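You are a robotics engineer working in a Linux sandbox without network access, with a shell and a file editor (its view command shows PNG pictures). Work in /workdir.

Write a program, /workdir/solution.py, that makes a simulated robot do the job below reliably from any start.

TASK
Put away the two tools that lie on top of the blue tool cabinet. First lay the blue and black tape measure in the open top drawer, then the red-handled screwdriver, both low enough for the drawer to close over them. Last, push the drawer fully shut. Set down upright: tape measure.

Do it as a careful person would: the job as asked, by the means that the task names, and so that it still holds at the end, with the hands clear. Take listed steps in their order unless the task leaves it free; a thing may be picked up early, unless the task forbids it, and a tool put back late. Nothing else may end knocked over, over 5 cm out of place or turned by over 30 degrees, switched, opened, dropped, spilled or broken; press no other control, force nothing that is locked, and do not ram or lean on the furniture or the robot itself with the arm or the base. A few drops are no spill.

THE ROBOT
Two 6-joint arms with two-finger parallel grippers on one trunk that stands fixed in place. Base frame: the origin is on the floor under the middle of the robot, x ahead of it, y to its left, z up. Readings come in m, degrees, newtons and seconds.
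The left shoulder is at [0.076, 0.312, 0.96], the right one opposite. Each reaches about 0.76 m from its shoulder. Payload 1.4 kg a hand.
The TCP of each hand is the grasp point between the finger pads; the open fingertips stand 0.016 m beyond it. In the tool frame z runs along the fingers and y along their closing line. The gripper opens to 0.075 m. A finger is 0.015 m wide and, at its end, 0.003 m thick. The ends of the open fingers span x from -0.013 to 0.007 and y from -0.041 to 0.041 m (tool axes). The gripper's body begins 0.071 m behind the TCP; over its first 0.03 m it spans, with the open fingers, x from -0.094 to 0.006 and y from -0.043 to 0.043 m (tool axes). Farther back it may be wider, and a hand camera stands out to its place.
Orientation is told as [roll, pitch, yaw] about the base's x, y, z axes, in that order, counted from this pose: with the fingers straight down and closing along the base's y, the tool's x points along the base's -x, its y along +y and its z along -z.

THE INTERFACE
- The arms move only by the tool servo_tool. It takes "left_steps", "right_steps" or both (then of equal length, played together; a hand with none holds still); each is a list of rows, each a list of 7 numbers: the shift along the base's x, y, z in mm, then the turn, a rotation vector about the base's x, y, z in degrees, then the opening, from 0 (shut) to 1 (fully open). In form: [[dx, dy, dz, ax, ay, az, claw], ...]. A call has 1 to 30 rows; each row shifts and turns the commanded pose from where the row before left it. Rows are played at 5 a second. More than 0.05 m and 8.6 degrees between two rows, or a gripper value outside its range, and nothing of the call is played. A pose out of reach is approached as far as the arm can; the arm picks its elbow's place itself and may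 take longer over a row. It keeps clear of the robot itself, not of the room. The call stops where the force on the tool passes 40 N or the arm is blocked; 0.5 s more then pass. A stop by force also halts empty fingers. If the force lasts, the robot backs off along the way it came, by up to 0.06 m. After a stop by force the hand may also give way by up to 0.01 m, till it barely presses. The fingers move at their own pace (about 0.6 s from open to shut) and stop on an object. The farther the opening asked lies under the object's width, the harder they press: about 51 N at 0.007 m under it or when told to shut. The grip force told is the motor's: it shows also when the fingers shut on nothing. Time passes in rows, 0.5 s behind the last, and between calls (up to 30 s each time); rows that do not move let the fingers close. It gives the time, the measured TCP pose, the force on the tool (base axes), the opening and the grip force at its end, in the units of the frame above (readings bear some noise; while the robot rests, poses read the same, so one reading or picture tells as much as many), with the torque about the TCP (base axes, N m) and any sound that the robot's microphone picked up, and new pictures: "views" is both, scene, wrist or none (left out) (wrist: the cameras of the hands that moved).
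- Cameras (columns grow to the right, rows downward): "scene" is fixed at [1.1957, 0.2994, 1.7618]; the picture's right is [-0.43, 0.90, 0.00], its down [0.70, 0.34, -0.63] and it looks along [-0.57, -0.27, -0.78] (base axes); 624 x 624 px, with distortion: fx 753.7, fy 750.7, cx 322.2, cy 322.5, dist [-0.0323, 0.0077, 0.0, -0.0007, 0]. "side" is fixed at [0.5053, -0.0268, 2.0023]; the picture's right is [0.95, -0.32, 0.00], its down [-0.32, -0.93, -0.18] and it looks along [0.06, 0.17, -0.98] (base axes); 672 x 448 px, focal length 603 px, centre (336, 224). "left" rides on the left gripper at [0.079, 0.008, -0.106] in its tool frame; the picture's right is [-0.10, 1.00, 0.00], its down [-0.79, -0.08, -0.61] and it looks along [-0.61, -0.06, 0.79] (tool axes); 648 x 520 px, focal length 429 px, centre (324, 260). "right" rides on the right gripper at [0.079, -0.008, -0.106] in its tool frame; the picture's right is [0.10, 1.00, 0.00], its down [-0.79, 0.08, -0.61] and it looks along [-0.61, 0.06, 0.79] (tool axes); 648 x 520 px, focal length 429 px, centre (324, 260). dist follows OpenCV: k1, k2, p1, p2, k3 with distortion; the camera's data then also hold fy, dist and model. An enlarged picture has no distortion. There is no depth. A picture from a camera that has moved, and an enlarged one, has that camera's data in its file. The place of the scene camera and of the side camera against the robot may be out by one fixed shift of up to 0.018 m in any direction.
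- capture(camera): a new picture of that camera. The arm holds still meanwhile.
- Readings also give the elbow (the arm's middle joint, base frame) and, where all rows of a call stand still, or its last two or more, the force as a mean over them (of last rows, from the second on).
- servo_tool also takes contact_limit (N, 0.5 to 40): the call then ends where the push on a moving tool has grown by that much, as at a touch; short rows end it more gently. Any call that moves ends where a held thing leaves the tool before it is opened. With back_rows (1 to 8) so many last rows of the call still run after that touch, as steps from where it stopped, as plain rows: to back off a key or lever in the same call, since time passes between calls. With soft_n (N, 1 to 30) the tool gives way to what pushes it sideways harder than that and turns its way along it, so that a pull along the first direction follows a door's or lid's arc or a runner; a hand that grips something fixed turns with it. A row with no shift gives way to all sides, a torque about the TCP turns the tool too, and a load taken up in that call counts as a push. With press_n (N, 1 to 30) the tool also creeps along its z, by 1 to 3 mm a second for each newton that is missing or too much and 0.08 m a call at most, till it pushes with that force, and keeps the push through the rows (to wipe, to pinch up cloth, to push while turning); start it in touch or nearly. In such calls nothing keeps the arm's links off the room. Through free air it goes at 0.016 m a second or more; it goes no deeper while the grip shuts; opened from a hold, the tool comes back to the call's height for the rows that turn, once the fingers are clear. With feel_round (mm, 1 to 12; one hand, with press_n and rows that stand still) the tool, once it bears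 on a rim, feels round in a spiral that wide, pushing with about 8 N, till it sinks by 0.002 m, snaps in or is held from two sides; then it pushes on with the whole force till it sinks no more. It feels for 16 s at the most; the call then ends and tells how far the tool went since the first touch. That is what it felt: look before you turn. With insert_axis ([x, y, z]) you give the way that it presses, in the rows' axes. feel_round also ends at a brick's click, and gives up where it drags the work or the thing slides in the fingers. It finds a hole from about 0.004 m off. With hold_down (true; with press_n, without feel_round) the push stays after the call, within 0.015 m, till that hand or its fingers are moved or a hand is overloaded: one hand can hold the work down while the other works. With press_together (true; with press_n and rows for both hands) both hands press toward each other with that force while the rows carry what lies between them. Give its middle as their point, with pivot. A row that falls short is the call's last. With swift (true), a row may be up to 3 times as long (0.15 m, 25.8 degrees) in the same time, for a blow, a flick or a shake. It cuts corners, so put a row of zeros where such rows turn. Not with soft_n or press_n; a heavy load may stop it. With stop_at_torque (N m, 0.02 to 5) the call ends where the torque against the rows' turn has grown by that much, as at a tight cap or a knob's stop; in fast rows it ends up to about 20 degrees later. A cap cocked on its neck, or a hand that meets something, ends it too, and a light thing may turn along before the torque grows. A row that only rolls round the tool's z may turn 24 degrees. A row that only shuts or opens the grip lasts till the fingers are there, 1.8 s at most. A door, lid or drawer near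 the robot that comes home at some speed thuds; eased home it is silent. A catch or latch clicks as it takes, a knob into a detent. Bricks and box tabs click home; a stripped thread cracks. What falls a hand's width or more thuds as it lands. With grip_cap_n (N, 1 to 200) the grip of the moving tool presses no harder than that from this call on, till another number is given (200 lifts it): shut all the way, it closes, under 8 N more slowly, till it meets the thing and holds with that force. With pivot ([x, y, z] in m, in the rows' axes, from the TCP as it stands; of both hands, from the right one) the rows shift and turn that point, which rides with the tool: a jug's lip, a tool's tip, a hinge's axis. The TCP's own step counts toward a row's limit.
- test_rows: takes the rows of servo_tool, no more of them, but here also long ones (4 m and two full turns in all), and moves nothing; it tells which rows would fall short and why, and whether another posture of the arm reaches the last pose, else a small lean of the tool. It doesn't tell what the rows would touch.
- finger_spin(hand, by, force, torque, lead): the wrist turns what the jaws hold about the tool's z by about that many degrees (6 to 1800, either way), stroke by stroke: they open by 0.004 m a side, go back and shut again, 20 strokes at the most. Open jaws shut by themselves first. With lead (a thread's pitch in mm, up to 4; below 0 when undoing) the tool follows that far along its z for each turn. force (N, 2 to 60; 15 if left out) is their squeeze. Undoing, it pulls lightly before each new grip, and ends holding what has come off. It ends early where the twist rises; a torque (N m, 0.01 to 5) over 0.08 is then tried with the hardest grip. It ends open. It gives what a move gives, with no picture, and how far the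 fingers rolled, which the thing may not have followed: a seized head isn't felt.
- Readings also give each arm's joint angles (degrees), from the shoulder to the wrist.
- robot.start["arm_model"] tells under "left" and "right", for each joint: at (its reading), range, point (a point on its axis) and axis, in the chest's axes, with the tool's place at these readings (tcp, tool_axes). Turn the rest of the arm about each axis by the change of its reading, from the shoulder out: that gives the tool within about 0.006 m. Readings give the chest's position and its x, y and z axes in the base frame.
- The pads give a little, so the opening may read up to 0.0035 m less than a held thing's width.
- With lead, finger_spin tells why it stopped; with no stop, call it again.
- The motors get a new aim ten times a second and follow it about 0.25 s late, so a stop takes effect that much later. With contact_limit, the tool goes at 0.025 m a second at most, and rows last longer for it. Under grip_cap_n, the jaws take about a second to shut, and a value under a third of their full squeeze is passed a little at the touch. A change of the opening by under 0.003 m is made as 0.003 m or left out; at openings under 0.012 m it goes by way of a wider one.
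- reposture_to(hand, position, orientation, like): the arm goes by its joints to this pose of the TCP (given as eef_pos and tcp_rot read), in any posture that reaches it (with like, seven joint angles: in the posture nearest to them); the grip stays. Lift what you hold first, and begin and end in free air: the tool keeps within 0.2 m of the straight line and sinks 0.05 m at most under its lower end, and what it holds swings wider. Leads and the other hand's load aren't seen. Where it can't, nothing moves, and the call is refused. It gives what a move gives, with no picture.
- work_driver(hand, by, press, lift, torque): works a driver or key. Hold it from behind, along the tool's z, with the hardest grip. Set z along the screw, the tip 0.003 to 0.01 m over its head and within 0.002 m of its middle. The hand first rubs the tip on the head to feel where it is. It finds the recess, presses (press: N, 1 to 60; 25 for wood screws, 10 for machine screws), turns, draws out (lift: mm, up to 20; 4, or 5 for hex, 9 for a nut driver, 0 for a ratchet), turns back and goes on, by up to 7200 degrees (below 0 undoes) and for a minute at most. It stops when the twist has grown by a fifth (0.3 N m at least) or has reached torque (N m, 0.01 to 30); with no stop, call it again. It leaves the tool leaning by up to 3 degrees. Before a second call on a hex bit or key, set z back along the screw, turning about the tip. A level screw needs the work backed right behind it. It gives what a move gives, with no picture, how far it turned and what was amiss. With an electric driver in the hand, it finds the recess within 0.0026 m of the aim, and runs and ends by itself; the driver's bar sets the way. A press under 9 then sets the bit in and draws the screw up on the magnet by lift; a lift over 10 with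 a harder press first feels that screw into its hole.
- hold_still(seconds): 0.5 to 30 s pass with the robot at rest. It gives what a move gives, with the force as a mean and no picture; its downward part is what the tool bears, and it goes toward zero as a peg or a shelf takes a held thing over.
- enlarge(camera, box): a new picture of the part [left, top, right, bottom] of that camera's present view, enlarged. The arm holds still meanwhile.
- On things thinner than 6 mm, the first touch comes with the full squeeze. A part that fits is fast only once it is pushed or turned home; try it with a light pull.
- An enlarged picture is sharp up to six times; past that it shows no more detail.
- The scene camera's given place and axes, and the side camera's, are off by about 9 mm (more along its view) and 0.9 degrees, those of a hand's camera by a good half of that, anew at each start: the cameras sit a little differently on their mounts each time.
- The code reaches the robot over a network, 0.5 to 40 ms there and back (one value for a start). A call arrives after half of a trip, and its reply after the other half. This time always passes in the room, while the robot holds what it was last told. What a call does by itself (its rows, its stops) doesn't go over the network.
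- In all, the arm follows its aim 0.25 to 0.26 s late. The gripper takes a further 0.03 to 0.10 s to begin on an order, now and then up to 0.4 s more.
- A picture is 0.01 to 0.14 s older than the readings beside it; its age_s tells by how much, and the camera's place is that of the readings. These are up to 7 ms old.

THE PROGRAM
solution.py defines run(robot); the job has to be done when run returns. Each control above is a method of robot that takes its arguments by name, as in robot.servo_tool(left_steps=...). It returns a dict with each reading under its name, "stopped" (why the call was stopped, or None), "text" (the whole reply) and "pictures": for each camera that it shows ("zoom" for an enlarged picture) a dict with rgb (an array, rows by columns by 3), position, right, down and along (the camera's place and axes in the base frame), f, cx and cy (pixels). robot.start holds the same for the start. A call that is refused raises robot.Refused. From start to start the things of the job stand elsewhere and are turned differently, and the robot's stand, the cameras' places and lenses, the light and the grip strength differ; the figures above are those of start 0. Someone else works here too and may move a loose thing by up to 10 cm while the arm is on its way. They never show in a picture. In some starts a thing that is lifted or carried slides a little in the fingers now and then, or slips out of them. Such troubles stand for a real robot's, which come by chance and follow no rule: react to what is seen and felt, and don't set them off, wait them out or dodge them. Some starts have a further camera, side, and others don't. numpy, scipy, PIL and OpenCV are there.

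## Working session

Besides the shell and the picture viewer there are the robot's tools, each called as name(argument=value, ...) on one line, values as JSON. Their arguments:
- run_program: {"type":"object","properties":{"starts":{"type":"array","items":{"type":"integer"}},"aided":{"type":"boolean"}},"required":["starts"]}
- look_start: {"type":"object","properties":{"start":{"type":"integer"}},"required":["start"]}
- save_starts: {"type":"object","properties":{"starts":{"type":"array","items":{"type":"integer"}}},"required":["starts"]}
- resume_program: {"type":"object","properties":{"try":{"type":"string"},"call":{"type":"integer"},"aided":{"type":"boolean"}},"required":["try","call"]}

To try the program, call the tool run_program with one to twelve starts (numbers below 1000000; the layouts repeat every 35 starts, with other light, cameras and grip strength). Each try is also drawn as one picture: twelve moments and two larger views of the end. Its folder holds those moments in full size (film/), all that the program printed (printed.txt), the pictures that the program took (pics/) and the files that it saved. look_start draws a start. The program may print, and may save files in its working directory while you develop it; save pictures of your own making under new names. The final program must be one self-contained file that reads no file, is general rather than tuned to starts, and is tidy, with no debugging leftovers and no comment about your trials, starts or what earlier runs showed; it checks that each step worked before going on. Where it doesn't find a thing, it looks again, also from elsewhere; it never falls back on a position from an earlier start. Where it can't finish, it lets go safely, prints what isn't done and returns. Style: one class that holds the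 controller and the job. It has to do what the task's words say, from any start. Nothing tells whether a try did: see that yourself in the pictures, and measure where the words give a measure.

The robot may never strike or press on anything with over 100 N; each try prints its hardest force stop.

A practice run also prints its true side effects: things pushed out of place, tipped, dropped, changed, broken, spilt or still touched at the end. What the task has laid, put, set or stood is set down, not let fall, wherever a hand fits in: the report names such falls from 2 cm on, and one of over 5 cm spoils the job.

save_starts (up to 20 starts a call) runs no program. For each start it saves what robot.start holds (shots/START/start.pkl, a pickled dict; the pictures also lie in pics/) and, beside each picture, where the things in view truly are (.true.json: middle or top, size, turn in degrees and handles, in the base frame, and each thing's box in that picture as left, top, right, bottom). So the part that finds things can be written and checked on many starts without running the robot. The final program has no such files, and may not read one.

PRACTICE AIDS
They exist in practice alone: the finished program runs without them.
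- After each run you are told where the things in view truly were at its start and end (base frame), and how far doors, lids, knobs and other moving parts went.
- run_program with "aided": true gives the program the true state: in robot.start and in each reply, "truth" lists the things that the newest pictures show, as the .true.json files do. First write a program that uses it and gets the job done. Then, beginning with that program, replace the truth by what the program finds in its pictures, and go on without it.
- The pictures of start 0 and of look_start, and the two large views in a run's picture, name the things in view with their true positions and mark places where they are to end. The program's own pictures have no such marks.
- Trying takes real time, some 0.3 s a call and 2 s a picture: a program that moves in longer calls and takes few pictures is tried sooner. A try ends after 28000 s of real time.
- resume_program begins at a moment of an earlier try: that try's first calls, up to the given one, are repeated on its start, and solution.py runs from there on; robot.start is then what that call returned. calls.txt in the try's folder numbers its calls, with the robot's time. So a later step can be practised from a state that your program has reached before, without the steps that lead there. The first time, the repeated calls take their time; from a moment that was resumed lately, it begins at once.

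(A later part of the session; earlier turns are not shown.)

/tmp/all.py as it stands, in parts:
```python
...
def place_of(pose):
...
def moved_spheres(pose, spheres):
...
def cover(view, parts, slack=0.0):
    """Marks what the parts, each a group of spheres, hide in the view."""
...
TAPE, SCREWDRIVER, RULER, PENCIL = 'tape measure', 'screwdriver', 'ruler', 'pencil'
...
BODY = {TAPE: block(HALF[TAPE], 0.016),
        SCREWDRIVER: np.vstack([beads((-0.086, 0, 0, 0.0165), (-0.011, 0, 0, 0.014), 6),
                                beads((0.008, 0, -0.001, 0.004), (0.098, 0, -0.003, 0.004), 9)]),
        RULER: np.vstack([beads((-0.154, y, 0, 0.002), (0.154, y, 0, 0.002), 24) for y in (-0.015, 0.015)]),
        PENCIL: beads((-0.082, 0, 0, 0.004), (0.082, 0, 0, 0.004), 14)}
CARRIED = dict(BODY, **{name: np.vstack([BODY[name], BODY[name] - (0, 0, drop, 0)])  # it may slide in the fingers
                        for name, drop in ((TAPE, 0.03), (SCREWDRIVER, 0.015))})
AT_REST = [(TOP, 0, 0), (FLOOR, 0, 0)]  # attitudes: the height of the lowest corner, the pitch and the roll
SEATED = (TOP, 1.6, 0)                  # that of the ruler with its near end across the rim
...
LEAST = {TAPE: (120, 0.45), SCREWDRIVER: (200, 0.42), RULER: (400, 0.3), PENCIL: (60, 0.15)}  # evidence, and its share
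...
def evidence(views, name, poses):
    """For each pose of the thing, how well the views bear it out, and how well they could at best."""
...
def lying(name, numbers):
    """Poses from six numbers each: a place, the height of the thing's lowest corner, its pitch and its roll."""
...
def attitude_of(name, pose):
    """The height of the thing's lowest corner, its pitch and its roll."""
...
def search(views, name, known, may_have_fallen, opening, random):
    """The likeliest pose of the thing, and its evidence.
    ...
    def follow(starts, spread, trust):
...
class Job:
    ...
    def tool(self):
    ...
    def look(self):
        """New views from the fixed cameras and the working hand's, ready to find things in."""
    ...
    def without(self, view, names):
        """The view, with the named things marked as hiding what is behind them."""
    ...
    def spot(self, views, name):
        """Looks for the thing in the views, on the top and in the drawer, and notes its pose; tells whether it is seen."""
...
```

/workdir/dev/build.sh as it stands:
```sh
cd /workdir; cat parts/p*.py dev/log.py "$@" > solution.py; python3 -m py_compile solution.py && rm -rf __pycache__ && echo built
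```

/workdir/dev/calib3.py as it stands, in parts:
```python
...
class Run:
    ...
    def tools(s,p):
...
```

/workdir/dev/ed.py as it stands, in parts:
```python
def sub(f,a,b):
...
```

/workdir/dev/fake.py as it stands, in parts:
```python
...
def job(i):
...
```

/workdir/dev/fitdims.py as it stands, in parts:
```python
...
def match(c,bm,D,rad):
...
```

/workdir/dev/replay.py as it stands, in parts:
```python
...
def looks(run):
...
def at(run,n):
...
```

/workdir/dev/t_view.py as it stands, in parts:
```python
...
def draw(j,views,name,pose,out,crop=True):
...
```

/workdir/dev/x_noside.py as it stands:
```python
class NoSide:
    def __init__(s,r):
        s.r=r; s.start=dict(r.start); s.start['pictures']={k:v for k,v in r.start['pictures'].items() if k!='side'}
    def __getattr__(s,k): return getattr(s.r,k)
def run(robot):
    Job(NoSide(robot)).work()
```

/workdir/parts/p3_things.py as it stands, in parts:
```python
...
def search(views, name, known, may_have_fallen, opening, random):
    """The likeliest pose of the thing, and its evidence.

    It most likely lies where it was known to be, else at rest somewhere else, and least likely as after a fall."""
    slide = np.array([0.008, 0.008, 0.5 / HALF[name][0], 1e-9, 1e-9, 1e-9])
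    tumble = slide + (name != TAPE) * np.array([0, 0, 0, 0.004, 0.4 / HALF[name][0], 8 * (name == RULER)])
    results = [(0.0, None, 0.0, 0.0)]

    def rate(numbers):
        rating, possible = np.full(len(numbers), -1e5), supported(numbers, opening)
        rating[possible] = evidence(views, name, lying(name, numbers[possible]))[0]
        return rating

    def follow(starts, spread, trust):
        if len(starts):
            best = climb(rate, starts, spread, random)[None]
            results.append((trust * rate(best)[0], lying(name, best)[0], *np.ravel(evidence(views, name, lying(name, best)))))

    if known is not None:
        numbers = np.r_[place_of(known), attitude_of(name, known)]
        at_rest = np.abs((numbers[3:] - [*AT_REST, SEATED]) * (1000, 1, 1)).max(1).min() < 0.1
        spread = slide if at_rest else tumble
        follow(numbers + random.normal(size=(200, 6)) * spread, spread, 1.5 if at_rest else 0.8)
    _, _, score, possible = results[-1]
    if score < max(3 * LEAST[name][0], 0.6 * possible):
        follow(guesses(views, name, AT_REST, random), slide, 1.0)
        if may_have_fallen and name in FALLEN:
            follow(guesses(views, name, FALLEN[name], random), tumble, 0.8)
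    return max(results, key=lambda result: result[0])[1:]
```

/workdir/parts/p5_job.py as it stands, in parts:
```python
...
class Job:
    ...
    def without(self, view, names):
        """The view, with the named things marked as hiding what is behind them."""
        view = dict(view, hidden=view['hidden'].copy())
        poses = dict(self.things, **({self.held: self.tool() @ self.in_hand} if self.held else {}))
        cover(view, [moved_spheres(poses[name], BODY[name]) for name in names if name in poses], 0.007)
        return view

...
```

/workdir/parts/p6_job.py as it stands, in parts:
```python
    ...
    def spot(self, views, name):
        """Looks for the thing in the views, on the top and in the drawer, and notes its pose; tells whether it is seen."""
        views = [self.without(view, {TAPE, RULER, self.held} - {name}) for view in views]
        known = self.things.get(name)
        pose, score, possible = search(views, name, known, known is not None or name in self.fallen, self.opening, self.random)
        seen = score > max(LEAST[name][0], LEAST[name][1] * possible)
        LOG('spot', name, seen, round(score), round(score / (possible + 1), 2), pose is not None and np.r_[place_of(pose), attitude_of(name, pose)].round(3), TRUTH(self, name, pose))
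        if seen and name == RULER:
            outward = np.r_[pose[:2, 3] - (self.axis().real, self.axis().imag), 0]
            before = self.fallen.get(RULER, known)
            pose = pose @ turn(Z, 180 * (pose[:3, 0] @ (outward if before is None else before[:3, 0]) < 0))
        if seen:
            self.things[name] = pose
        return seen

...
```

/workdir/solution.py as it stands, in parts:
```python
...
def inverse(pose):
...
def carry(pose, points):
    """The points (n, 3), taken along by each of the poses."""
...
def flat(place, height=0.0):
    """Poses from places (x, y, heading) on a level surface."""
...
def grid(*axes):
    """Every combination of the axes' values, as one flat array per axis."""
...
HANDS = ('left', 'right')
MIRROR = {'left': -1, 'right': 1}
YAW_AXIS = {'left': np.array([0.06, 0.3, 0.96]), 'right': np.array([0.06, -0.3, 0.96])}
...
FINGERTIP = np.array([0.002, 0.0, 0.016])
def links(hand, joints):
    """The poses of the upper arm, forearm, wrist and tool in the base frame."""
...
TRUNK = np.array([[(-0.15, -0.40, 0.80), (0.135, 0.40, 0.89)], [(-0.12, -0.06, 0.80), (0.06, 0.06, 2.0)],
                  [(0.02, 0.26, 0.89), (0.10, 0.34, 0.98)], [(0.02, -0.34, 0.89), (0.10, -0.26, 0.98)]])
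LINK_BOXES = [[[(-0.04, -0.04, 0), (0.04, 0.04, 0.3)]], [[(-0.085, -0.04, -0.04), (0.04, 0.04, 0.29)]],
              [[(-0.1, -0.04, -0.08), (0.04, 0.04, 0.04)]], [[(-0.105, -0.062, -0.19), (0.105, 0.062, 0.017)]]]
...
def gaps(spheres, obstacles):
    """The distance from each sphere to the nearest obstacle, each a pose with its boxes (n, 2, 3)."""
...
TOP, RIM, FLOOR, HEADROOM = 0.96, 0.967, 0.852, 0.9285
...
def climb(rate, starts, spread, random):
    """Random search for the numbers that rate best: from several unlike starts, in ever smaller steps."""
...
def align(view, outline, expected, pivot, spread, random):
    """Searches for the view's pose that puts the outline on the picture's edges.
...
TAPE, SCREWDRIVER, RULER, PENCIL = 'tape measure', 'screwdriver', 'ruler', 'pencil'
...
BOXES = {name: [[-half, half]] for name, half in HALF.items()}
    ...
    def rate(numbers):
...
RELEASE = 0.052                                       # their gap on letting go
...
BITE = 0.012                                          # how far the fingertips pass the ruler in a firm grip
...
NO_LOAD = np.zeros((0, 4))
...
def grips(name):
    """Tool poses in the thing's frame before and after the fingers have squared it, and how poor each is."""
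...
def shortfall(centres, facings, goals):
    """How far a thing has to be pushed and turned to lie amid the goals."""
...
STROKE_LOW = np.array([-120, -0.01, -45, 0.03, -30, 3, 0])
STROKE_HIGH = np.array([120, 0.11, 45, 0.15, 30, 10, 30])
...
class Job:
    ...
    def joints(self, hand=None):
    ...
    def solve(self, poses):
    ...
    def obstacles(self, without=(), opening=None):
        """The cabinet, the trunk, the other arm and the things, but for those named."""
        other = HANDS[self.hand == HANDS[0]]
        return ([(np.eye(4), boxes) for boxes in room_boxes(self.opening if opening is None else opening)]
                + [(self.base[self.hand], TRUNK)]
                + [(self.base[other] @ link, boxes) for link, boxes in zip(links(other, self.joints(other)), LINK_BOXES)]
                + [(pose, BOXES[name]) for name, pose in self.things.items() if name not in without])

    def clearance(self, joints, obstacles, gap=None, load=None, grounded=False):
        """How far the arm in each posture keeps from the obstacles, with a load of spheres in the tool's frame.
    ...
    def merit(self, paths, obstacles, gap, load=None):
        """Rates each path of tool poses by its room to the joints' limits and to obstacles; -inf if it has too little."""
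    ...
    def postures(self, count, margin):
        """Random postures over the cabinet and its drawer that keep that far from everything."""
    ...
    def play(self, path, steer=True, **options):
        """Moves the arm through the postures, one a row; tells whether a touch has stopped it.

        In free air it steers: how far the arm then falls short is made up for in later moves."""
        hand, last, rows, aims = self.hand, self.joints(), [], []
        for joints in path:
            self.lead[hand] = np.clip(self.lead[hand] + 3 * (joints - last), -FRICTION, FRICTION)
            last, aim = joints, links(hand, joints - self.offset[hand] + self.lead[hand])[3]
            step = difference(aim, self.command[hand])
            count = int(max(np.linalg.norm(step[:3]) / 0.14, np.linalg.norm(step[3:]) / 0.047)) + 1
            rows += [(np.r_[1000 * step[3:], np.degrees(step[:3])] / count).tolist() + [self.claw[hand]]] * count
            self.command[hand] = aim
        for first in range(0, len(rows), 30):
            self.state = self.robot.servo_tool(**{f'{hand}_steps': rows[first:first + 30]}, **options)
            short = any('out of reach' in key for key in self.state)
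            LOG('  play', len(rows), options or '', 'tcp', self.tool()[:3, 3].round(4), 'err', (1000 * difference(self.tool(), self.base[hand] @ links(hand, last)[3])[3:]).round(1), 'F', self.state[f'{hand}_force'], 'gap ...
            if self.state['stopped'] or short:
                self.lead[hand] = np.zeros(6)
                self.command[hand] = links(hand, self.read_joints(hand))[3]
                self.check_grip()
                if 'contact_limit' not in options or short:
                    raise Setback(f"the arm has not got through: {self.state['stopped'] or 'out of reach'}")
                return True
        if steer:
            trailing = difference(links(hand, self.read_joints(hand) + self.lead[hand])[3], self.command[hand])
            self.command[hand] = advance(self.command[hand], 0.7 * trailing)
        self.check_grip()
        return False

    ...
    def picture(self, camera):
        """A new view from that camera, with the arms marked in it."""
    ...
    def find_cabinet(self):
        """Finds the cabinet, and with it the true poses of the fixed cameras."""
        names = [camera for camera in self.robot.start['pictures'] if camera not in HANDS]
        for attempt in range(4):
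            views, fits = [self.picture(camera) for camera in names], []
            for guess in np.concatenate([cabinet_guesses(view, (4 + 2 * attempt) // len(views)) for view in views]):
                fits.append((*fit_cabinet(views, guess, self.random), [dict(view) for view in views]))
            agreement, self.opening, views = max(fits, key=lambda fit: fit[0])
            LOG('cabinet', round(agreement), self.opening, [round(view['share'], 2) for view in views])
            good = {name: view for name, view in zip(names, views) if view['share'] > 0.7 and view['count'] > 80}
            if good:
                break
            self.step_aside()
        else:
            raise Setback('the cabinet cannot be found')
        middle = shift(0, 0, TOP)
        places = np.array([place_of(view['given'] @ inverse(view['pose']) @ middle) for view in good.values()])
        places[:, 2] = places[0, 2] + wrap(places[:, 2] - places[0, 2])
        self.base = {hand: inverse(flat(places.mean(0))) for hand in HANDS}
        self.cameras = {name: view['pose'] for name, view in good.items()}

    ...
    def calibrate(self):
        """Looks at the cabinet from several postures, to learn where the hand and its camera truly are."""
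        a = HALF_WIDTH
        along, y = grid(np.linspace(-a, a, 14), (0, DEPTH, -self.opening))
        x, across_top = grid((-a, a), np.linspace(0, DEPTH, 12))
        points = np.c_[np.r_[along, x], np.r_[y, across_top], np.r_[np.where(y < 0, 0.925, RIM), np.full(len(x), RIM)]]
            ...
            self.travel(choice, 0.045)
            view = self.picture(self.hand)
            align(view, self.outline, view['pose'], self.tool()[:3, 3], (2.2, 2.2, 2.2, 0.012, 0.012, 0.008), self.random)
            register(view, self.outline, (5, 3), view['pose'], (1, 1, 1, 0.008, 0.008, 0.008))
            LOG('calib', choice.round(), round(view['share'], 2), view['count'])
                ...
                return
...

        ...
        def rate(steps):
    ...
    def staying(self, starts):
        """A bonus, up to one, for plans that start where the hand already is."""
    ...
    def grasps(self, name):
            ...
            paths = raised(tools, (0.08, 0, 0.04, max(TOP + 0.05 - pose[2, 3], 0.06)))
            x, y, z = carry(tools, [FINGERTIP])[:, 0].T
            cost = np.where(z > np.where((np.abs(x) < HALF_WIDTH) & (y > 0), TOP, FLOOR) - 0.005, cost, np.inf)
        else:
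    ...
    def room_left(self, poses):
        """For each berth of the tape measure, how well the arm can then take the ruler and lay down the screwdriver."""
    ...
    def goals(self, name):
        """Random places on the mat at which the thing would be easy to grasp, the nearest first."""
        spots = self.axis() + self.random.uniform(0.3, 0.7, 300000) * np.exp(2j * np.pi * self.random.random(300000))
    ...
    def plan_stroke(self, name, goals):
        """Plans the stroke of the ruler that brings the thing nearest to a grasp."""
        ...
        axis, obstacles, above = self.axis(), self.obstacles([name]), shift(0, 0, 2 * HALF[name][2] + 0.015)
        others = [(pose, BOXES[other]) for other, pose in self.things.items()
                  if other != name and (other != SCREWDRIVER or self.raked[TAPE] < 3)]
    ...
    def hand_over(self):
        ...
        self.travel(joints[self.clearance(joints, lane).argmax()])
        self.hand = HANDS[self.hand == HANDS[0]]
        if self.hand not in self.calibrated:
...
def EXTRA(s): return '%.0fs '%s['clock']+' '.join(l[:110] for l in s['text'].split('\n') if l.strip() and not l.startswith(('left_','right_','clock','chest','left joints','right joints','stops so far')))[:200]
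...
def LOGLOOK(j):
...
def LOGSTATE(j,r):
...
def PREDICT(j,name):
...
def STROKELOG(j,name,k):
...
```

View /workdir/view/v.png

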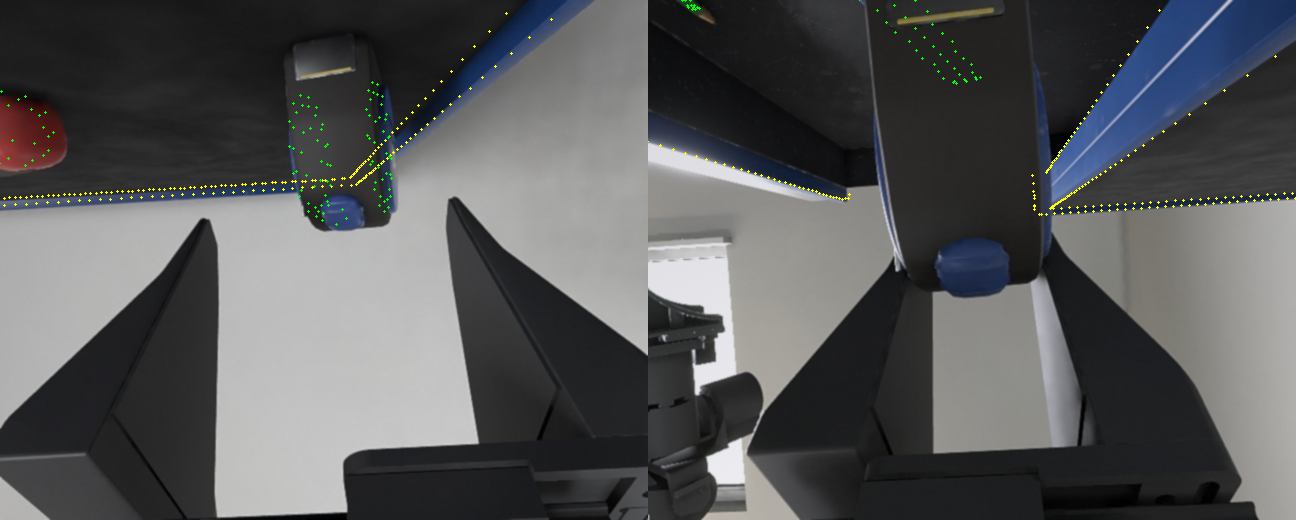

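```bash
cd /workdir; export OMP_NUM_THREADS=1 OPENBLAS_NUM_THREADS=1; cat > /tmp/a.py <<'E'
exec(open('dev/t_view.py').read().split("if __name__")[0])
j=at('027_start700005',2); views=j.look(); known=j.things[RULER]
vs=[j.without(v,{TAPE}) for v in views]
draw(j,vs,RULER,known,'/tmp/k.png'); j.spot(views,RULER); draw(j,vs,RULER,j.things[RULER],'/tmp/n.png')
cv2.imwrite('view/v.png',np.hstack([cv2.imread('/tmp/k.png'),cv2.imread('/tmp/n.png')]))
E
python3 /tmp/a.py
```

```text
[3319. 5268.]
[-2015.  3023.]
[4426. 5565.]
[-34.  56.]
```

View /workdir/view/v.png

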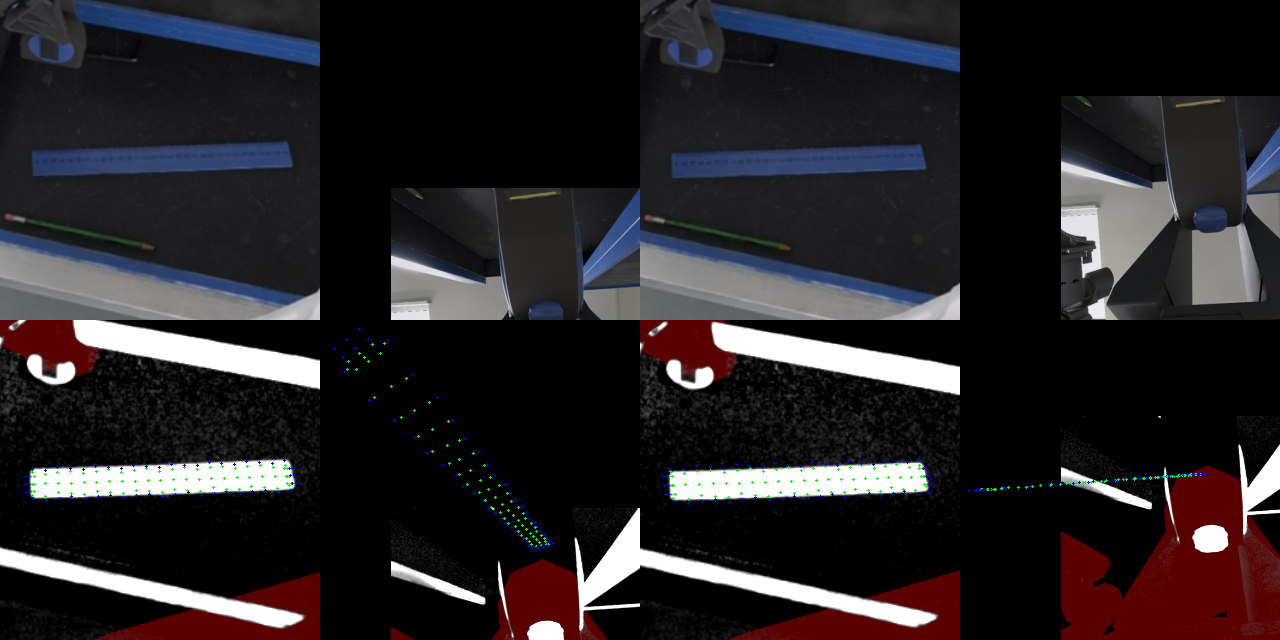

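```bash
cd /workdir; cat dev/t_regress.py dev/t_regsum.py dev/ed.py; ls runs/*/looks.pkl | wc -l; grep -h "^spot ruler True" runs/*/log.txt | sed 's/  */ /g; s/\[ /[/g' | grep -oE "tilt [0-9]+" | sort | uniq -c | sort -k3n | tr '\n' ';'
```

```text
exec(open('dev/replay.py').read())
import sys,re,time
# t_regress.py out.pkl step runs... : replays looks, records spot/inspect results against the logged truth
OUT=[]
def LOG(*a):
    if a[0] in('spot','inspect'): OUT.append(a)
def TRUTH(j,name,pose): return pose
def truths(d):
    T={};n=-1
    for l in open(d+'/log.txt'):
        if l.startswith('  looknr'): n=int(l.split()[1]); continue
        m=re.match(r'(spot (\D+) (?:True|False)|inspect) .*TRUE \[(.*?)\] yaw (\S+) tilt (\S+)',l)
        if m: T.setdefault((n,m.group(2) or 'held'),(np.array([float(x) for x in m.group(3).split()]),float(m.group(4)),float(m.group(5))))
    return T
res=[]; step=int(sys.argv[2])
for run in sys.argv[3:]:
    d,L=looks(run); T=truths(d)
    for n in range(len(L)):
        j=at(run,n)
        if n%step and j.held!=SCREWDRIVER: continue
        OUT.clear(); views=j.look()
        if j.held in (RULER,SCREWDRIVER): j.inspect(views)
        for name in (RULER,TAPE,SCREWDRIVER):
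            if name!=j.held: j.spot(views,name)
        for a in OUT:
            if a[0]=='spot': key,name,seen,share,pose=a[1],a[1],a[2],a[4],a[-1]
            else: key,name,seen,share,pose='held','held '+j.held,True,a[2][1],j.tool()@j.in_hand
            if (n,key) in T and pose is not None:
                c,yaw,tilt=T[n,key]; res.append((run,n,name,seen,share,np.linalg.norm((pose[:3,3]-c)[:2])*1000,(pose[2,3]-c[2])*1000,abs(wrap(place_of(pose)[2]-yaw,180))))
pickle.dump(res,open(sys.argv[1],'wb'))
import pickle,sys,numpy as np
np.set_printoptions(suppress=True,linewidth=200)
res=sum((pickle.load(open(f,'rb')) for f in sys.argv[1:]),[])
for name in sorted({r[2] for r in res}):
    R=[r for r in res if r[2]==name]; a=np.array([r[3:] for r in R],float); s=a[:,0]>0
    print(name,len(R),'seen',s.sum(),'share 5/50%',np.percentile(a[s,1],(5,50)).round(2),'xy 50/95/max',np.percentile(a[s,2],(50,95,100)).round(1),'|z|',np.percentile(abs(a[s,3]),(50,95,100)).round(1),'yaw',np.percentile(a[s,4],(50,95,100)).round(1))
    print('    missed though near:',[(r[0],r[1],r[4]) for r in R if not r[3] and r[5]<8][:8]); print('    wrong:',[(r[0],r[1],r[4],round(r[5]),round(r[7])) for r in R if r[3] and (r[5]>14 or r[7]>15)][:8])
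def sub(f,a,b):
    f={'1':'p1_geometry','2':'p2_vision','3':'p3_things','4':'p4_plans','5':'p5_job','6':'p6_job'}.get(str(f),f)
    f='/workdir/parts/%s.py'%f if f[0]=='p' else f
    s=open(f).read(); assert s.count(a)==1,(f,a,s.count(a)); open(f,'w').write(s.replace(a,b))
49
    915 tilt 0;    104 tilt 2;     12 tilt 3;      6 tilt 5;      7 tilt 9;     27 tilt 180;
```

```bash
cd /workdir; export OMP_NUM_THREADS=1 OPENBLAS_NUM_THREADS=1; grep -lE "^spot ruler True.*tilt (3|5|9) " runs/*/log.txt | tr '\n' ' '; cat > dev/t_ruler1.py <<'E'
exec(open('dev/replay.py').read())
import sys,re
# t_ruler1.py side(0/1) step runs...: replays the ruler's spotting in sequence, errors against truth
def LOG(*a): pass
def TRUTH(*a): return ''
res=[]
for run in sys.argv[3:]:
    d,L=looks(run); T={}; n=-1
    for l in open(d+'/log.txt'):
        if l.startswith('  looknr'): n=int(l.split()[1]); continue
        m=re.match(r'spot ruler .*TRUE \[(.*?)\] yaw (\S+) tilt (\S+)',l)
        if m: T.setdefault(n,(np.array([float(x) for x in m.group(1).split()]),float(m.group(2)),float(m.group(3))))
    last=None
    for n in sorted(T):
        if n%int(sys.argv[2]) and T[n][2] in (0,180): continue
        j=at(run,n)
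        if j.held==RULER: continue
        views=j.look()
        if sys.argv[1]=='0' and len(views)==3: del views[1]
        if j.spot(views,RULER):
            p=j.things[RULER]; c,yaw,tilt=T[n]; tl=np.degrees(np.arccos(abs(p[2,2]))); tilt=min(tilt,180-tilt)
            res.append((np.linalg.norm(p[:3,3]-c)*1000,abs(tl-tilt)))
            if res[-1][0]>9 or res[-1][1]>4: print(run,n,j.held,'err',((p[:3,3]-c)*1000).round(),'att',attitude_of(RULER,p).round(3),'true tilt',tilt)
        else: print(run,n,'unseen')
print(len(res),np.percentile(res,(50,90,100),axis=0).round(1).T)
E
python3 - <<'E'
exec(open('/workdir/dev/ed.py').read())
sub(5,"""        poses = dict(self.things, **({self.held: self.tool() @ self.in_hand} if self.held else {}))
        cover(view, [moved_spheres(poses[name], BODY[name]) for name in names if name in poses], 0.007)
""","""        cover(view, [moved_spheres(pose, BODY[name]) for name, pose in self.things.items() if name in names], 0.007)
        if self.held and self.held in names:
            cover(view, [moved_spheres(self.tool() @ self.in_hand, CARRIED[self.held])], 0.007)
""")
sub(6,"""        pose, score, possible = search(views, name, known, known is not None or name in self.fallen, self.opening, self.random)
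""","""        disturbed = self.borrowed if name == RULER else known is not None or name in self.fallen
        pose, score, possible = search(views, name, known, disturbed, self.opening, self.random)
""")
sub(3,"""        rating[possible] = evidence(views, name, lying(name, numbers[possible]))[0]
        return rating
""","""        rating[possible] = evidence(views, name, lying(name, numbers[possible]))[0]
        return rating - (name == RULER) * 30 * (numbers[:, 5] / (1 + 0.3 * np.abs(numbers[:, 4]))) ** 2
""")
sub(3,"""    if known is not None:
        numbers = np.r_[place_of(known), attitude_of(name, known)]
        at_rest = np.abs((numbers[3:] - [*AT_REST, SEATED]) * (1000, 1, 1)).max(1).min() < 0.1
        spread = slide if at_rest else tumble
        follow(numbers + random.normal(size=(200, 6)) * spread, spread, 1.5 if at_rest else 0.8)
    _, _, score, possible = results[-1]
    if score < max(3 * LEAST[name][0], 0.6 * possible):
""","""    at_rest = False
    if known is not None:
        numbers = np.r_[place_of(known), attitude_of(name, known)]
        at_rest = np.abs((numbers[3:] - [*AT_REST, SEATED]) * (1000, 1, 1)).max(1).min() < 0.1
        spread = slide if at_rest else tumble
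        follow(numbers + random.normal(size=(200, 6)) * spread, spread, 1.5 if at_rest else 0.75)
    _, _, score, possible = results[-1]
    if not at_rest or score < max(3 * LEAST[name][0], 0.6 * possible):
""")
sub(3,"random), tumble, 0.8)","random), tumble, 0.75)")
E
cat dev/fake.py | head -20
```

```text
runs/012_start14/log.txt runs/013_start14/log.txt runs/018_start12/log.txt runs/020_start13/log.txt runs/022_start37/log.txt runs/022_start50/log.txt runs/025_start83/log.txt runs/027_start3502/log.txt exec(open('dev/data.py').read())
def LOG(*a): pass
def EXTRA(s): return ''
TN={TAPE:'tape measure',SCREWDRIVER:'cross screwdriver',RULER:'ruler',PENCIL:'pencil'}
class Fake:
    def __init__(s,start): s.start=start
def job(i):
    s,t,B=load(i); j=Job(Fake(s)); j.base={h:B for h in HANDS}; j.opening=.3
    j.hand=min(HANDS,key=lambda h:np.linalg.norm(carry(B,[YAW_AXIS[h]])[0,:2]-(0,.2)))
    j.things={n:thing_pose(t[TN[n]],B,TOP+HALF[n][2]) for n in (TAPE,SCREWDRIVER)}
    j.things[RULER]=flat([-.074,-.1197,16],FLOOR+.0015); j.things[PENCIL]=flat([-.152,-.2347,0],FLOOR+.004)
    if j.hand=='right': j.things[RULER]=j.things[RULER]@turn(Z,180)
    return j
def TRUTH(*a): return ''
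def PREDICT(*a): return ''
def LOGSTATE(*a): pass
def STROKELOG(*a): pass
def LOGLOOK(*a): pass
```

```bash
cd /workdir; export OMP_NUM_THREADS=1 OPENBLAS_NUM_THREADS=1; (time python3 dev/t_ruler1.py 0 2 027_start700005 027_start3502 022_start37 020_start13 > /tmp/o1 2>&1) 2>&1 | grep real & python3 dev/t_ruler1.py 0 2 022_start50 025_start83 027_start1058 > /tmp/o2 2>&1; wait; cat /tmp/o1 /tmp/o2
```

```text
real	0m30.800s
027_start700005 14 None err [-10.   3.  -1.] att [ 0.852 -0.    -0.   ] true tilt 0.0
022_start37 8 None err [10.  1. -9.] att [ 0.96 -0.   -0.  ] true tilt 5.0
022_start37 9 None err [ 3.  3. -8.] att [ 0.96 -0.    0.  ] true tilt 5.0
022_start37 10 None err [ 3.  2. -8.] att [0.96 0.   0.  ] true tilt 5.0
022_start37 12 None err [ 2.  2. -8.] att [ 0.96  0.   -0.  ] true tilt 5.0
022_start37 13 None err [ 1.  2. -9.] att [ 0.96  0.   -0.  ] true tilt 5.0
022_start37 14 None err [ 2.  2. -8.] att [ 0.96 -0.    0.  ] true tilt 5.0
54 [[ 4.1  9.  13.4]
 [ 0.   3.9  5. ]]
022_start50 23 None err [-2.  8. -7.] att [ 0.96  0.   -0.  ] true tilt 2.0
022_start50 24 None err [-2.  7. -7.] att [ 0.96 -0.   -0.  ] true tilt 2.0
022_start50 25 None err [-0.  7. -7.] att [ 0.96  0.   -0.  ] true tilt 2.0
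37 [[ 4.4  6.3 10.3]
 [ 0.   1.4  2. ]]
```

```bash
cd /workdir; for d in runs/0{1[5-9],2[0-2],25,27}*; do [ -f $d/log.txt ] || continue; s=$(grep -E "SETBACK the (tape|screw|ruler).*(slipped|toppled)" $d/log.txt | awk '{print $3 ($NF=="toppled"?"TOPPLED":"")}' | uniq -c | awk '{printf "%s:%s ",$2,$1}'); echo -n "${d#runs/}[$s] "; done; echo; grep -B3 -A4 "SETBACK the tape measure has slipped" runs/0{1[5-9],2[0-2],25,27}*/log.txt | sed 's/  */ /g' | grep -E "play|spot tape" | cut -c1-230 | head -30
```

```text
015_start17[ruler:2 ] 016_start12[] 016_start14[] 016_start17[] 017_start12[] 017_start17[] 018_start12[ruler:2 ] 018_start14[] 018_start17[] 019_start0[ruler:1 ] 019_start10[tape:1 ruler:1 ] 019_start12[] 019_start16[] 019_start2[] 019_start8[] 020_start1[] 020_start11[] 020_start13[] 020_start15[] 020_start8[] 020_start9[] 021_start18[screwdriver:2 ] 021_start19[] 021_start3[] 021_start4[tape:1 ] 021_start5[] 021_start6[screwdriver:1 ] 021_start7[] 022_start37[ruler:2 ] 022_start38[] 022_start39[] 022_start42[screwdriver:1 ] 022_start43[] 022_start44[] 022_start45[] 022_start50[ruler:1 ] 025_start70[] 025_start71[] 025_start81[ruler:1 ] 025_start83[] 025_start85[] 025_start86[screwdriver:1 ] 027_start1058[] 027_start350004[] 027_start35003[screwdriver:1 ] 027_start3502[screwdriver:1 ] 027_start351[] 027_start700005[] 
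runs/019_start10/log.txt- play 1 tcp [-0.059 -0.1937 1.0227] err [ 0.2 1.4 -3.1] F [7.5, -3.5, 0.0] gap 0.0316 170s 
runs/019_start10/log.txt- play 1 tcp [-0.0593 -0.1946 1.0235] err [-0. 0.4 -2.3] F [6.2, -3.1, -1.3] gap 0.0316 171s 
runs/019_start10/log.txt- play 9 tcp [-0.052 -0.1965 0.9582] err [ 7.3 -1.4 32.4] F [-0.2, 0.6, 1.3] gap 0.0 173s stopped in row 9 (left hand): the held thing left the tool; the commanded pose is now the measured one
runs/019_start10/log.txt-spot tape measure True 623 0.78 [ -0.046 -0.196 176.172 0.852 -0. -0. ] TRUE [-0.05 -0.198 0.886] yaw 178 tilt 1 foot 0.8520 | err mm [ 4. 2. -0.] yaw -2
runs/021_start4/log.txt- play 4 tcp [-0.1553 0.0956 1.0129] err [-1.7 0.9 -7.6] F [-1.5, -0.7, -3.9] gap 0.0316 51s 
runs/021_start4/log.txt- play 4 tcp [-0.1778 0.0943 1.0638] err [1.3 0.6 4.3] F [-0.6, 0.2, -0.4] gap 0.0 53s stopped in row 4 (left hand): the held thing left the tool; the commanded pose is now the measured one
runs/021_start4/log.txt-spot tape measure True 1276 0.81 [ -0.173 0.098 -168.728 0.96 -0. -0. ] TRUE [-0.172 0.096 0.993] yaw -169 tilt 1 foot 0.9600 | err mm [-1. 2. 0.] yaw 0
```

```bash
cd /workdir; for r in 021_start18 021_start6 022_start42 025_start86 027_start35003 027_start3502; do python3 dev/show.py $r 0 | grep -A4 -B1 "SETBACK the sd has" | grep -E "play|spot sd|stow|spot tape" | cut -c1-130; echo; done
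```

```text
 play 4 tcp [-0.0901 0.0625 1.0113] err [53 16.1 -13.9] F [2.6, -0.4, -1.6] gap 0.0 95s stopped in row 1 (left hand): the held thi
95 stow sd False 0.5
 play 16 tcp [-0.1518 0.0505 1.023] err [60.2 228.9 16.3] F [0.1, -0.1, 1.1] gap 0.0 110s stopped in row 1 (left hand): the held t
110 spot sd True 1780 0.68 [-0.091 0.074 -3.366 0.96 0 -0]  e [-1 -1 7] yaw -3
110 stow sd False 1.85

 play 4 tcp [-0.159 0.1645 1.0368] err [1.8 0.7 -1] F [0.6, 0.5, -0.5] gap 0.0 106s stopped in row 4 (left hand): the held thing l
106 spot sd True 1620 0.74 [-0.155 0.141 -60.317 0.96 0 0]  e [2 4 1] yaw 5
106 stow sd False 1.03

 play 22 tcp [-0.0659 -0.0733 1.0496] err [55.2 110.3 47.1] F [-0.8, 0.4, -0.7] gap 0.0 115s stopped in row 14 (left hand): the he
115 spot sd True 776 0.94 [-0.152 -0.038 -13.655 0.852 0 -0]  e [0 2 4] yaw 0
115 stow sd True -inf
 play 1 {'contact_limit': 30} tcp [-0.1447 -0.0442 0.907] err [-4.7 4.4 1.4] F [-8.3, -6.6, 1.0] gap 0.0 179s heard: click

 play 4 tcp [-0.0354 0.1785 1.0118] err [51.8 15.4 -17.2] F [0.9, 1.2, 0.6] gap 0.0 228s stopped in row 2 (left hand): the held th
228 stow sd True False 1.8

 play 4 tcp [-0.1712 0.1963 1.034] err [0.2 3.1 -0.5] F [0.3, 0.4, 1.0] gap 0.0 267s stopped in row 4 (left hand): the held thing 
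267 spot sd True 1343 0.69 [-0.175 0.175 -112.573 0.96 0 0]  e [-4 1 7] yaw 2
267 stow sd True False 1.97

 play 4 tcp [0.156 0.2047 1.0283] err [0.2 0.8 -4.4] F [0.3, -0.6, -0.2] gap 0.0 248s stopped in row 4 (right hand): the held thin
248 spot sd True 1397 0.67 [0.154 0.186 -86.77 0.96 0 -0]  e [-5 0 1] yaw 1
248 stow sd True False 1.97
```

```bash
cd /workdir; cat > dev/final.py <<'E'
# builds the tidy solution.py: the parts without the development log lines
import glob,re,py_compile
out=[]
for f in sorted(glob.glob('/workdir/parts/p*.py')):
    out+=[l for l in open(f) if not re.match(r'\s*(LOG|LOGSTATE|LOGLOOK|STROKELOG)\(',l)]
s=''.join(out); assert not re.search(r'LOG|TRUTH|PREDICT|EXTRA|truth|open\(',s)
open('/workdir/solution.py','w').write(s); compile(s,'solution.py','exec')
print(len(out),'lines;',sum(len(l.rstrip('\n'))>120 for l in out),'over 120')
E
python3 dev/final.py; python3 -m pyflakes solution.py 2>&1 | head; awk 'length>120{print NR": "$0}' solution.py
```

```text
1748 lines; 21 over 120
python3.13: No module named pyflakes
694:     """Whether the numbers put the thing's middle over the top or in the drawer, at a height at which it can lie there."""
717:             results.append((trust * rate(best)[0], lying(name, best)[0], *np.ravel(evidence(views, name, lying(name, best)))))
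786:         tilt, spot, depth = grid((45, 40, 50, 35, 55, 30, 60, 20, 10), (0.022, 0.036, 0.05, 0.075, 0.1, 0.13), (BITE, 0))
882:     """What is left to do after each stroke, over the likely errors; more if the thing is jammed, passed over or left still."""
893:         left = shortfall(centres[:, -1], facings[:, -1], goals) + 4 * np.maximum(np.abs(centres[:, -1] - axis) - 0.88, 0)
966:                 + [(self.base[other] @ link, boxes) for link, boxes in zip(links(other, self.joints(other)), LINK_BOXES)]
982:         """Rates each path of tool poses by its room to the joints' limits and to obstacles; -inf if it has too little."""
1015:         nodes = np.vstack([ends, between[self.clearance(between, obstacles) > margin][:120], self.postures(150, margin)])
1198:         """Postures that keep well clear of everything, and which of the points the hand's camera has in view from each."""
1218:             align(view, self.outline, view['pose'], self.tool()[:3, 3], (2.2, 2.2, 2.2, 0.012, 0.012, 0.008), self.random)
1269:         """Looks for the thing in the views, on the top and in the drawer, and notes its pose; tells whether it is seen."""
1406:                 rating += 0.6 * self.staying(starts) + (self.room_left(poses) if self.held == TAPE else -abs(pivot) / 10)
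1420:         rating = self.merit(paths, self.obstacles(), RELEASE, moved_spheres(self.in_hand, BODY[self.held])) - 1.5 * (x ** 2 + y ** 2 + heading ** 2)
1426:         """Plans to lay the ruler on the top with its near end out over the rim, where the fingers can take it deeper."""
1427:         along, inward, slant, overhang = grid(np.arange(0.04, 0.97, 0.03), (0, 90, 180), np.arange(-50, 51, 10), (0.055, 0.075))
1476:             room = np.minimum(self.clearance(self.solve(tools[fits, 0])[0], [(self.things[name], BOXES[name])], load=NO_LOAD),
1477:                               gaps(moved_spheres(tools[fits] @ self.in_hand, BODY[RULER]), others).min((1, 2), initial=1))
1483:         self.stroke = climb(rate, starts, (STROKE_HIGH - STROKE_LOW) * (0.04, 0.1, 0.15, 0.15, 0.15, 0.2, 0.2), self.random)
1510:         x, swing, first_tilt, last_tilt = grid(np.arange(-0.26, 0.27, 0.04), np.arange(-60, 61, 15), *[np.arange(0, 61, 10)] * 2)
1532:         """Goes to where the plan starts, then looks and plans anew, till it still starts there; gives the rest of it."""
1645:         on_top, low = self.things[name][2, 3] > TOP, carry(self.things[name], BODY[name][:, :3])[:, 2].max() < HEADROOM - 0.016
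```

```bash
cd /workdir; python3 - <<'E'
exec(open('/workdir/dev/ed.py').read())
sub(3,'"""Whether the numbers put the thing\'s middle over the top or in the drawer, at a height at which it can lie there."""','"""Whether the numbers put the thing\'s middle over the top or in the drawer, at a height at which it can lie."""')
sub(3,"""            results.append((trust * rate(best)[0], lying(name, best)[0], *np.ravel(evidence(views, name, lying(name, best)))))
""","""            poses = lying(name, best)
            results.append((trust * rate(best)[0], poses[0], *np.ravel(evidence(views, name, poses))))
""")
sub(3,"""        return rating - (name == RULER) * 30 * (numbers[:, 5] / (1 + 0.3 * np.abs(numbers[:, 4]))) ** 2
""","""        rolled = numbers[:, 5] / (1 + 0.3 * np.abs(numbers[:, 4]))  # the ruler can only roll where it also slopes
        return rating - 30 * (name == RULER) * rolled ** 2
""")
sub(4,"""        tilt, spot, depth = grid((45, 40, 50, 35, 55, 30, 60, 20, 10), (0.022, 0.036, 0.05, 0.075, 0.1, 0.13), (BITE, 0))
""","""        tilts, spots = (45, 40, 50, 35, 55, 30, 60, 20, 10), (0.022, 0.036, 0.05, 0.075, 0.1, 0.13)
        tilt, spot, depth = grid(tilts, spots, (BITE, 0))
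""")
sub(4,'"""What is left to do after each stroke, over the likely errors; more if the thing is jammed, passed over or left still."""','"""What is left to do after each stroke, over the likely errors; more if the thing is jammed or missed."""')
sub(4,"""        left = shortfall(centres[:, -1], facings[:, -1], goals) + 4 * np.maximum(np.abs(centres[:, -1] - axis) - 0.88, 0)
""","""        too_far = np.maximum(np.abs(centres[:, -1] - axis) - 0.88, 0)
        left = shortfall(centres[:, -1], facings[:, -1], goals) + 4 * too_far
""")
sub(5,"""        other = HANDS[self.hand == HANDS[0]]
        return (""","""        other = OTHER_HAND[self.hand]
        other_arm = [self.base[other] @ link for link in links(other, self.joints(other))]
        return (""")
sub(5,"""                + [(self.base[self.hand], TRUNK)]
                + [(self.base[other] @ link, boxes) for link, boxes in zip(links(other, self.joints(other)), LINK_BOXES)]
""","""                + [(self.base[self.hand], TRUNK), *zip(other_arm, LINK_BOXES)]
""")
sub(1,"""MIRROR = {""","""OTHER_HAND = {'left': 'right', 'right': 'left'}
MIRROR = {""")
sub(6,"self.hand = HANDS[self.hand == HANDS[0]]","self.hand = OTHER_HAND[self.hand]")
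sub(5,"""Rates each path of tool poses by its room to the joints' limits and to obstacles; -inf if it has too little.""","""Rates each path of tool poses by its room to the joints' limits and to obstacles; -inf for too little.""")
sub(5,"""        nodes = np.vstack([ends, between[self.clearance(between, obstacles) > margin][:120], self.postures(150, margin)])
""","""        between = between[self.clearance(between, obstacles) > margin][:120]
        nodes = np.vstack([ends, between, self.postures(150, margin)])
""")
sub(5,"""Postures that keep well clear of everything, and which of the points the hand's camera has in view from each.""","""Postures that keep well clear of everything, the camera's poses, and which points it has in view.""")
sub(5,"""            view = self.picture(self.hand)
            align(view, self.outline, view['pose'], self.tool()[:3, 3], (2.2, 2.2, 2.2, 0.012, 0.012, 0.008), self.random)
""","""            view, tcp = self.picture(self.hand), self.tool()[:3, 3]
            align(view, self.outline, view['pose'], tcp, (2.2, 2.2, 2.2, 0.012, 0.012, 0.008), self.random)
""")
sub(6,"""Looks for the thing in the views, on the top and in the drawer, and notes its pose; tells whether it is seen.""","""Looks for the thing on the top and in the drawer, and notes its pose; tells whether it is seen.""")
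sub(6,"""                rating += 0.6 * self.staying(starts) + (self.room_left(poses) if self.held == TAPE else -abs(pivot) / 10)
""","""                rating += 0.6 * self.staying(starts)
                rating += self.room_left(poses) if self.held == TAPE else -abs(pivot) / 10
""")
sub(6,"""        rating = self.merit(paths, self.obstacles(), RELEASE, moved_spheres(self.in_hand, BODY[self.held])) - 1.5 * (x ** 2 + y ** 2 + heading ** 2)
""","""        load = moved_spheres(self.in_hand, BODY[self.held])
        rating = self.merit(paths, self.obstacles(), RELEASE, load) - 1.5 * (x ** 2 + y ** 2 + heading ** 2)
""")
sub(6,"""Plans to lay the ruler on the top with its near end out over the rim, where the fingers can take it deeper.\"\"\"
        along, inward, slant, overhang = grid(np.arange(0.04, 0.97, 0.03), (0, 90, 180), np.arange(-50, 51, 10), (0.055, 0.075))
""","""Plans to lay the ruler on the top with its near end out over the rim, where it can be taken deeper.\"\"\"
        along, inward, slant, overhang = grid(np.arange(0.04, 0.97, 0.03), (0, 90, 180), np.arange(-50, 51, 10),
                                              (0.055, 0.075))
""")
sub(6,"""            room = np.minimum(self.clearance(self.solve(tools[fits, 0])[0], [(self.things[name], BOXES[name])], load=NO_LOAD),
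                              gaps(moved_spheres(tools[fits] @ self.in_hand, BODY[RULER]), others).min((1, 2), initial=1))
""","""            ruler = moved_spheres(tools[fits] @ self.in_hand, BODY[RULER])
            room = np.minimum(self.clearance(self.solve(tools[fits, 0])[0], target, load=NO_LOAD),
                              gaps(ruler, others).min((1, 2), initial=1))
""")
sub(6,"""        others = [(pose, BOXES[other]) for other""","""        target = [(self.things[name], BOXES[name])]
        others = [(pose, BOXES[other]) for other""")
sub(6,"""        self.stroke = climb(rate, starts, (STROKE_HIGH - STROKE_LOW) * (0.04, 0.1, 0.15, 0.15, 0.15, 0.2, 0.2), self.random)
        self.stroke = np.clip(self.stroke, STROKE_LOW, STROKE_HIGH)
""","""        spread = (STROKE_HIGH - STROKE_LOW) * (0.04, 0.1, 0.15, 0.15, 0.15, 0.2, 0.2)
        self.stroke = np.clip(climb(rate, starts, spread, self.random), STROKE_LOW, STROKE_HIGH)
""")
sub(6,"""        x, swing, first_tilt, last_tilt = grid(np.arange(-0.26, 0.27, 0.04), np.arange(-60, 61, 15), *[np.arange(0, 61, 10)] * 2)
""","""        tilts = np.arange(0, 61, 10)
        x, swing, first_tilt, last_tilt = grid(np.arange(-0.26, 0.27, 0.04), np.arange(-60, 61, 15), tilts, tilts)
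""")
sub(6,"""Goes to where the plan starts, then looks and plans anew, till it still starts there; gives the rest of it.""","""Goes to where the plan starts, then looks and plans anew, till it still starts there; gives its rest.""")
sub(6,"""        on_top, low = self.things[name][2, 3] > TOP, carry(self.things[name], BODY[name][:, :3])[:, 2].max() < HEADROOM - 0.016
""","""        on_top = self.things[name][2, 3] > TOP
        low = carry(self.things[name], BODY[name][:, :3])[:, 2].max() < HEADROOM - 0.016
""")
sub(6,"would be easy to grasp, the nearest first.","would be easy to grasp.")
sub(6,"""        x, y, z = carry(tools, [FINGERTIP])[:, 0].T
""","""        x, y, z = carry(tools, [FINGERTIP])[:, 0].T
""")
E
python3 dev/final.py; python3 - <<'E'
import ast,collections
src=open('/workdir/solution.py').read(); t=ast.parse(src)
# unused module names, methods and locals
loads=collections.Counter(n.id for n in ast.walk(t) if isinstance(n,ast.Name) and isinstance(n.ctx,ast.Load))
attrs=collections.Counter(n.attr for n in ast.walk(t) if isinstance(n,ast.Attribute) and isinstance(n.ctx,ast.Load))
for n in t.body:
    names=[n.name] if isinstance(n,(ast.FunctionDef,ast.ClassDef)) else [x.id for x in ast.walk(n) if isinstance(x,ast.Name) and isinstance(x.ctx,ast.Store)] if isinstance(n,ast.Assign) else []
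    for x in names:
        if not loads[x]: print('unused global',x)
for f in ast.walk(t):
    if isinstance(f,ast.FunctionDef):
        if f.args.args and f.args.args[0].arg=='self' and not attrs[f.name]: print('unused method',f.name)
        L={n.id for n in ast.walk(f) if isinstance(n,ast.Name) and isinstance(n.ctx,ast.Load)}
        for x in {n.id for n in ast.walk(f) if isinstance(n,ast.Name) and isinstance(n.ctx,ast.Store)}|{a.arg for a in f.args.args}:
            if x not in L and x!='_': print('unused local',f.name,x)
for n in ast.walk(t):
    if isinstance(n,ast.Attribute) and isinstance(n.ctx,ast.Store) and not attrs[n.attr]: print('unused attr',n.attr)
E
cat > /tmp/a.py <<'E'
exec(open('dev/fake.py').read())
j=job(8); j.calibrated={j.hand}; j.things[SCREWDRIVER]=flat([.3,.4,0],TOP+.0155); j.held=RULER; j.things.pop(RULER); j.in_hand=inverse(grips(RULER)[0][0])
try: j.plan_stroke(SCREWDRIVER,j.goals(SCREWDRIVER))
except Setback as e: print('ok',e)
E
OMP_NUM_THREADS=1 python3 /tmp/a.py 2>&1 | tail -3
```

```text
1761 lines; 0 over 120
unused global run
unused method __init__
unused local play aims
unused local find_cabinet agreement
ok the ruler does not reach the screwdriver
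```

```bash
cd /workdir; python3 - <<'E'
exec(open('/workdir/dev/ed.py').read())
sub(5,"hand, last, rows, aims = self.hand, self.joints(), [], []","hand, last, rows = self.hand, self.joints(), []")
sub(5,"agreement, self.opening, views = max(fits, key=lambda fit: fit[0])","_, self.opening, views = max(fits, key=lambda fit: fit[0])")
sub(5,"LOG('cabinet', round(agreement), ","LOG('cabinet', ")
E
bash dev/build.sh dev/x_noside.py
```

```text
built
```

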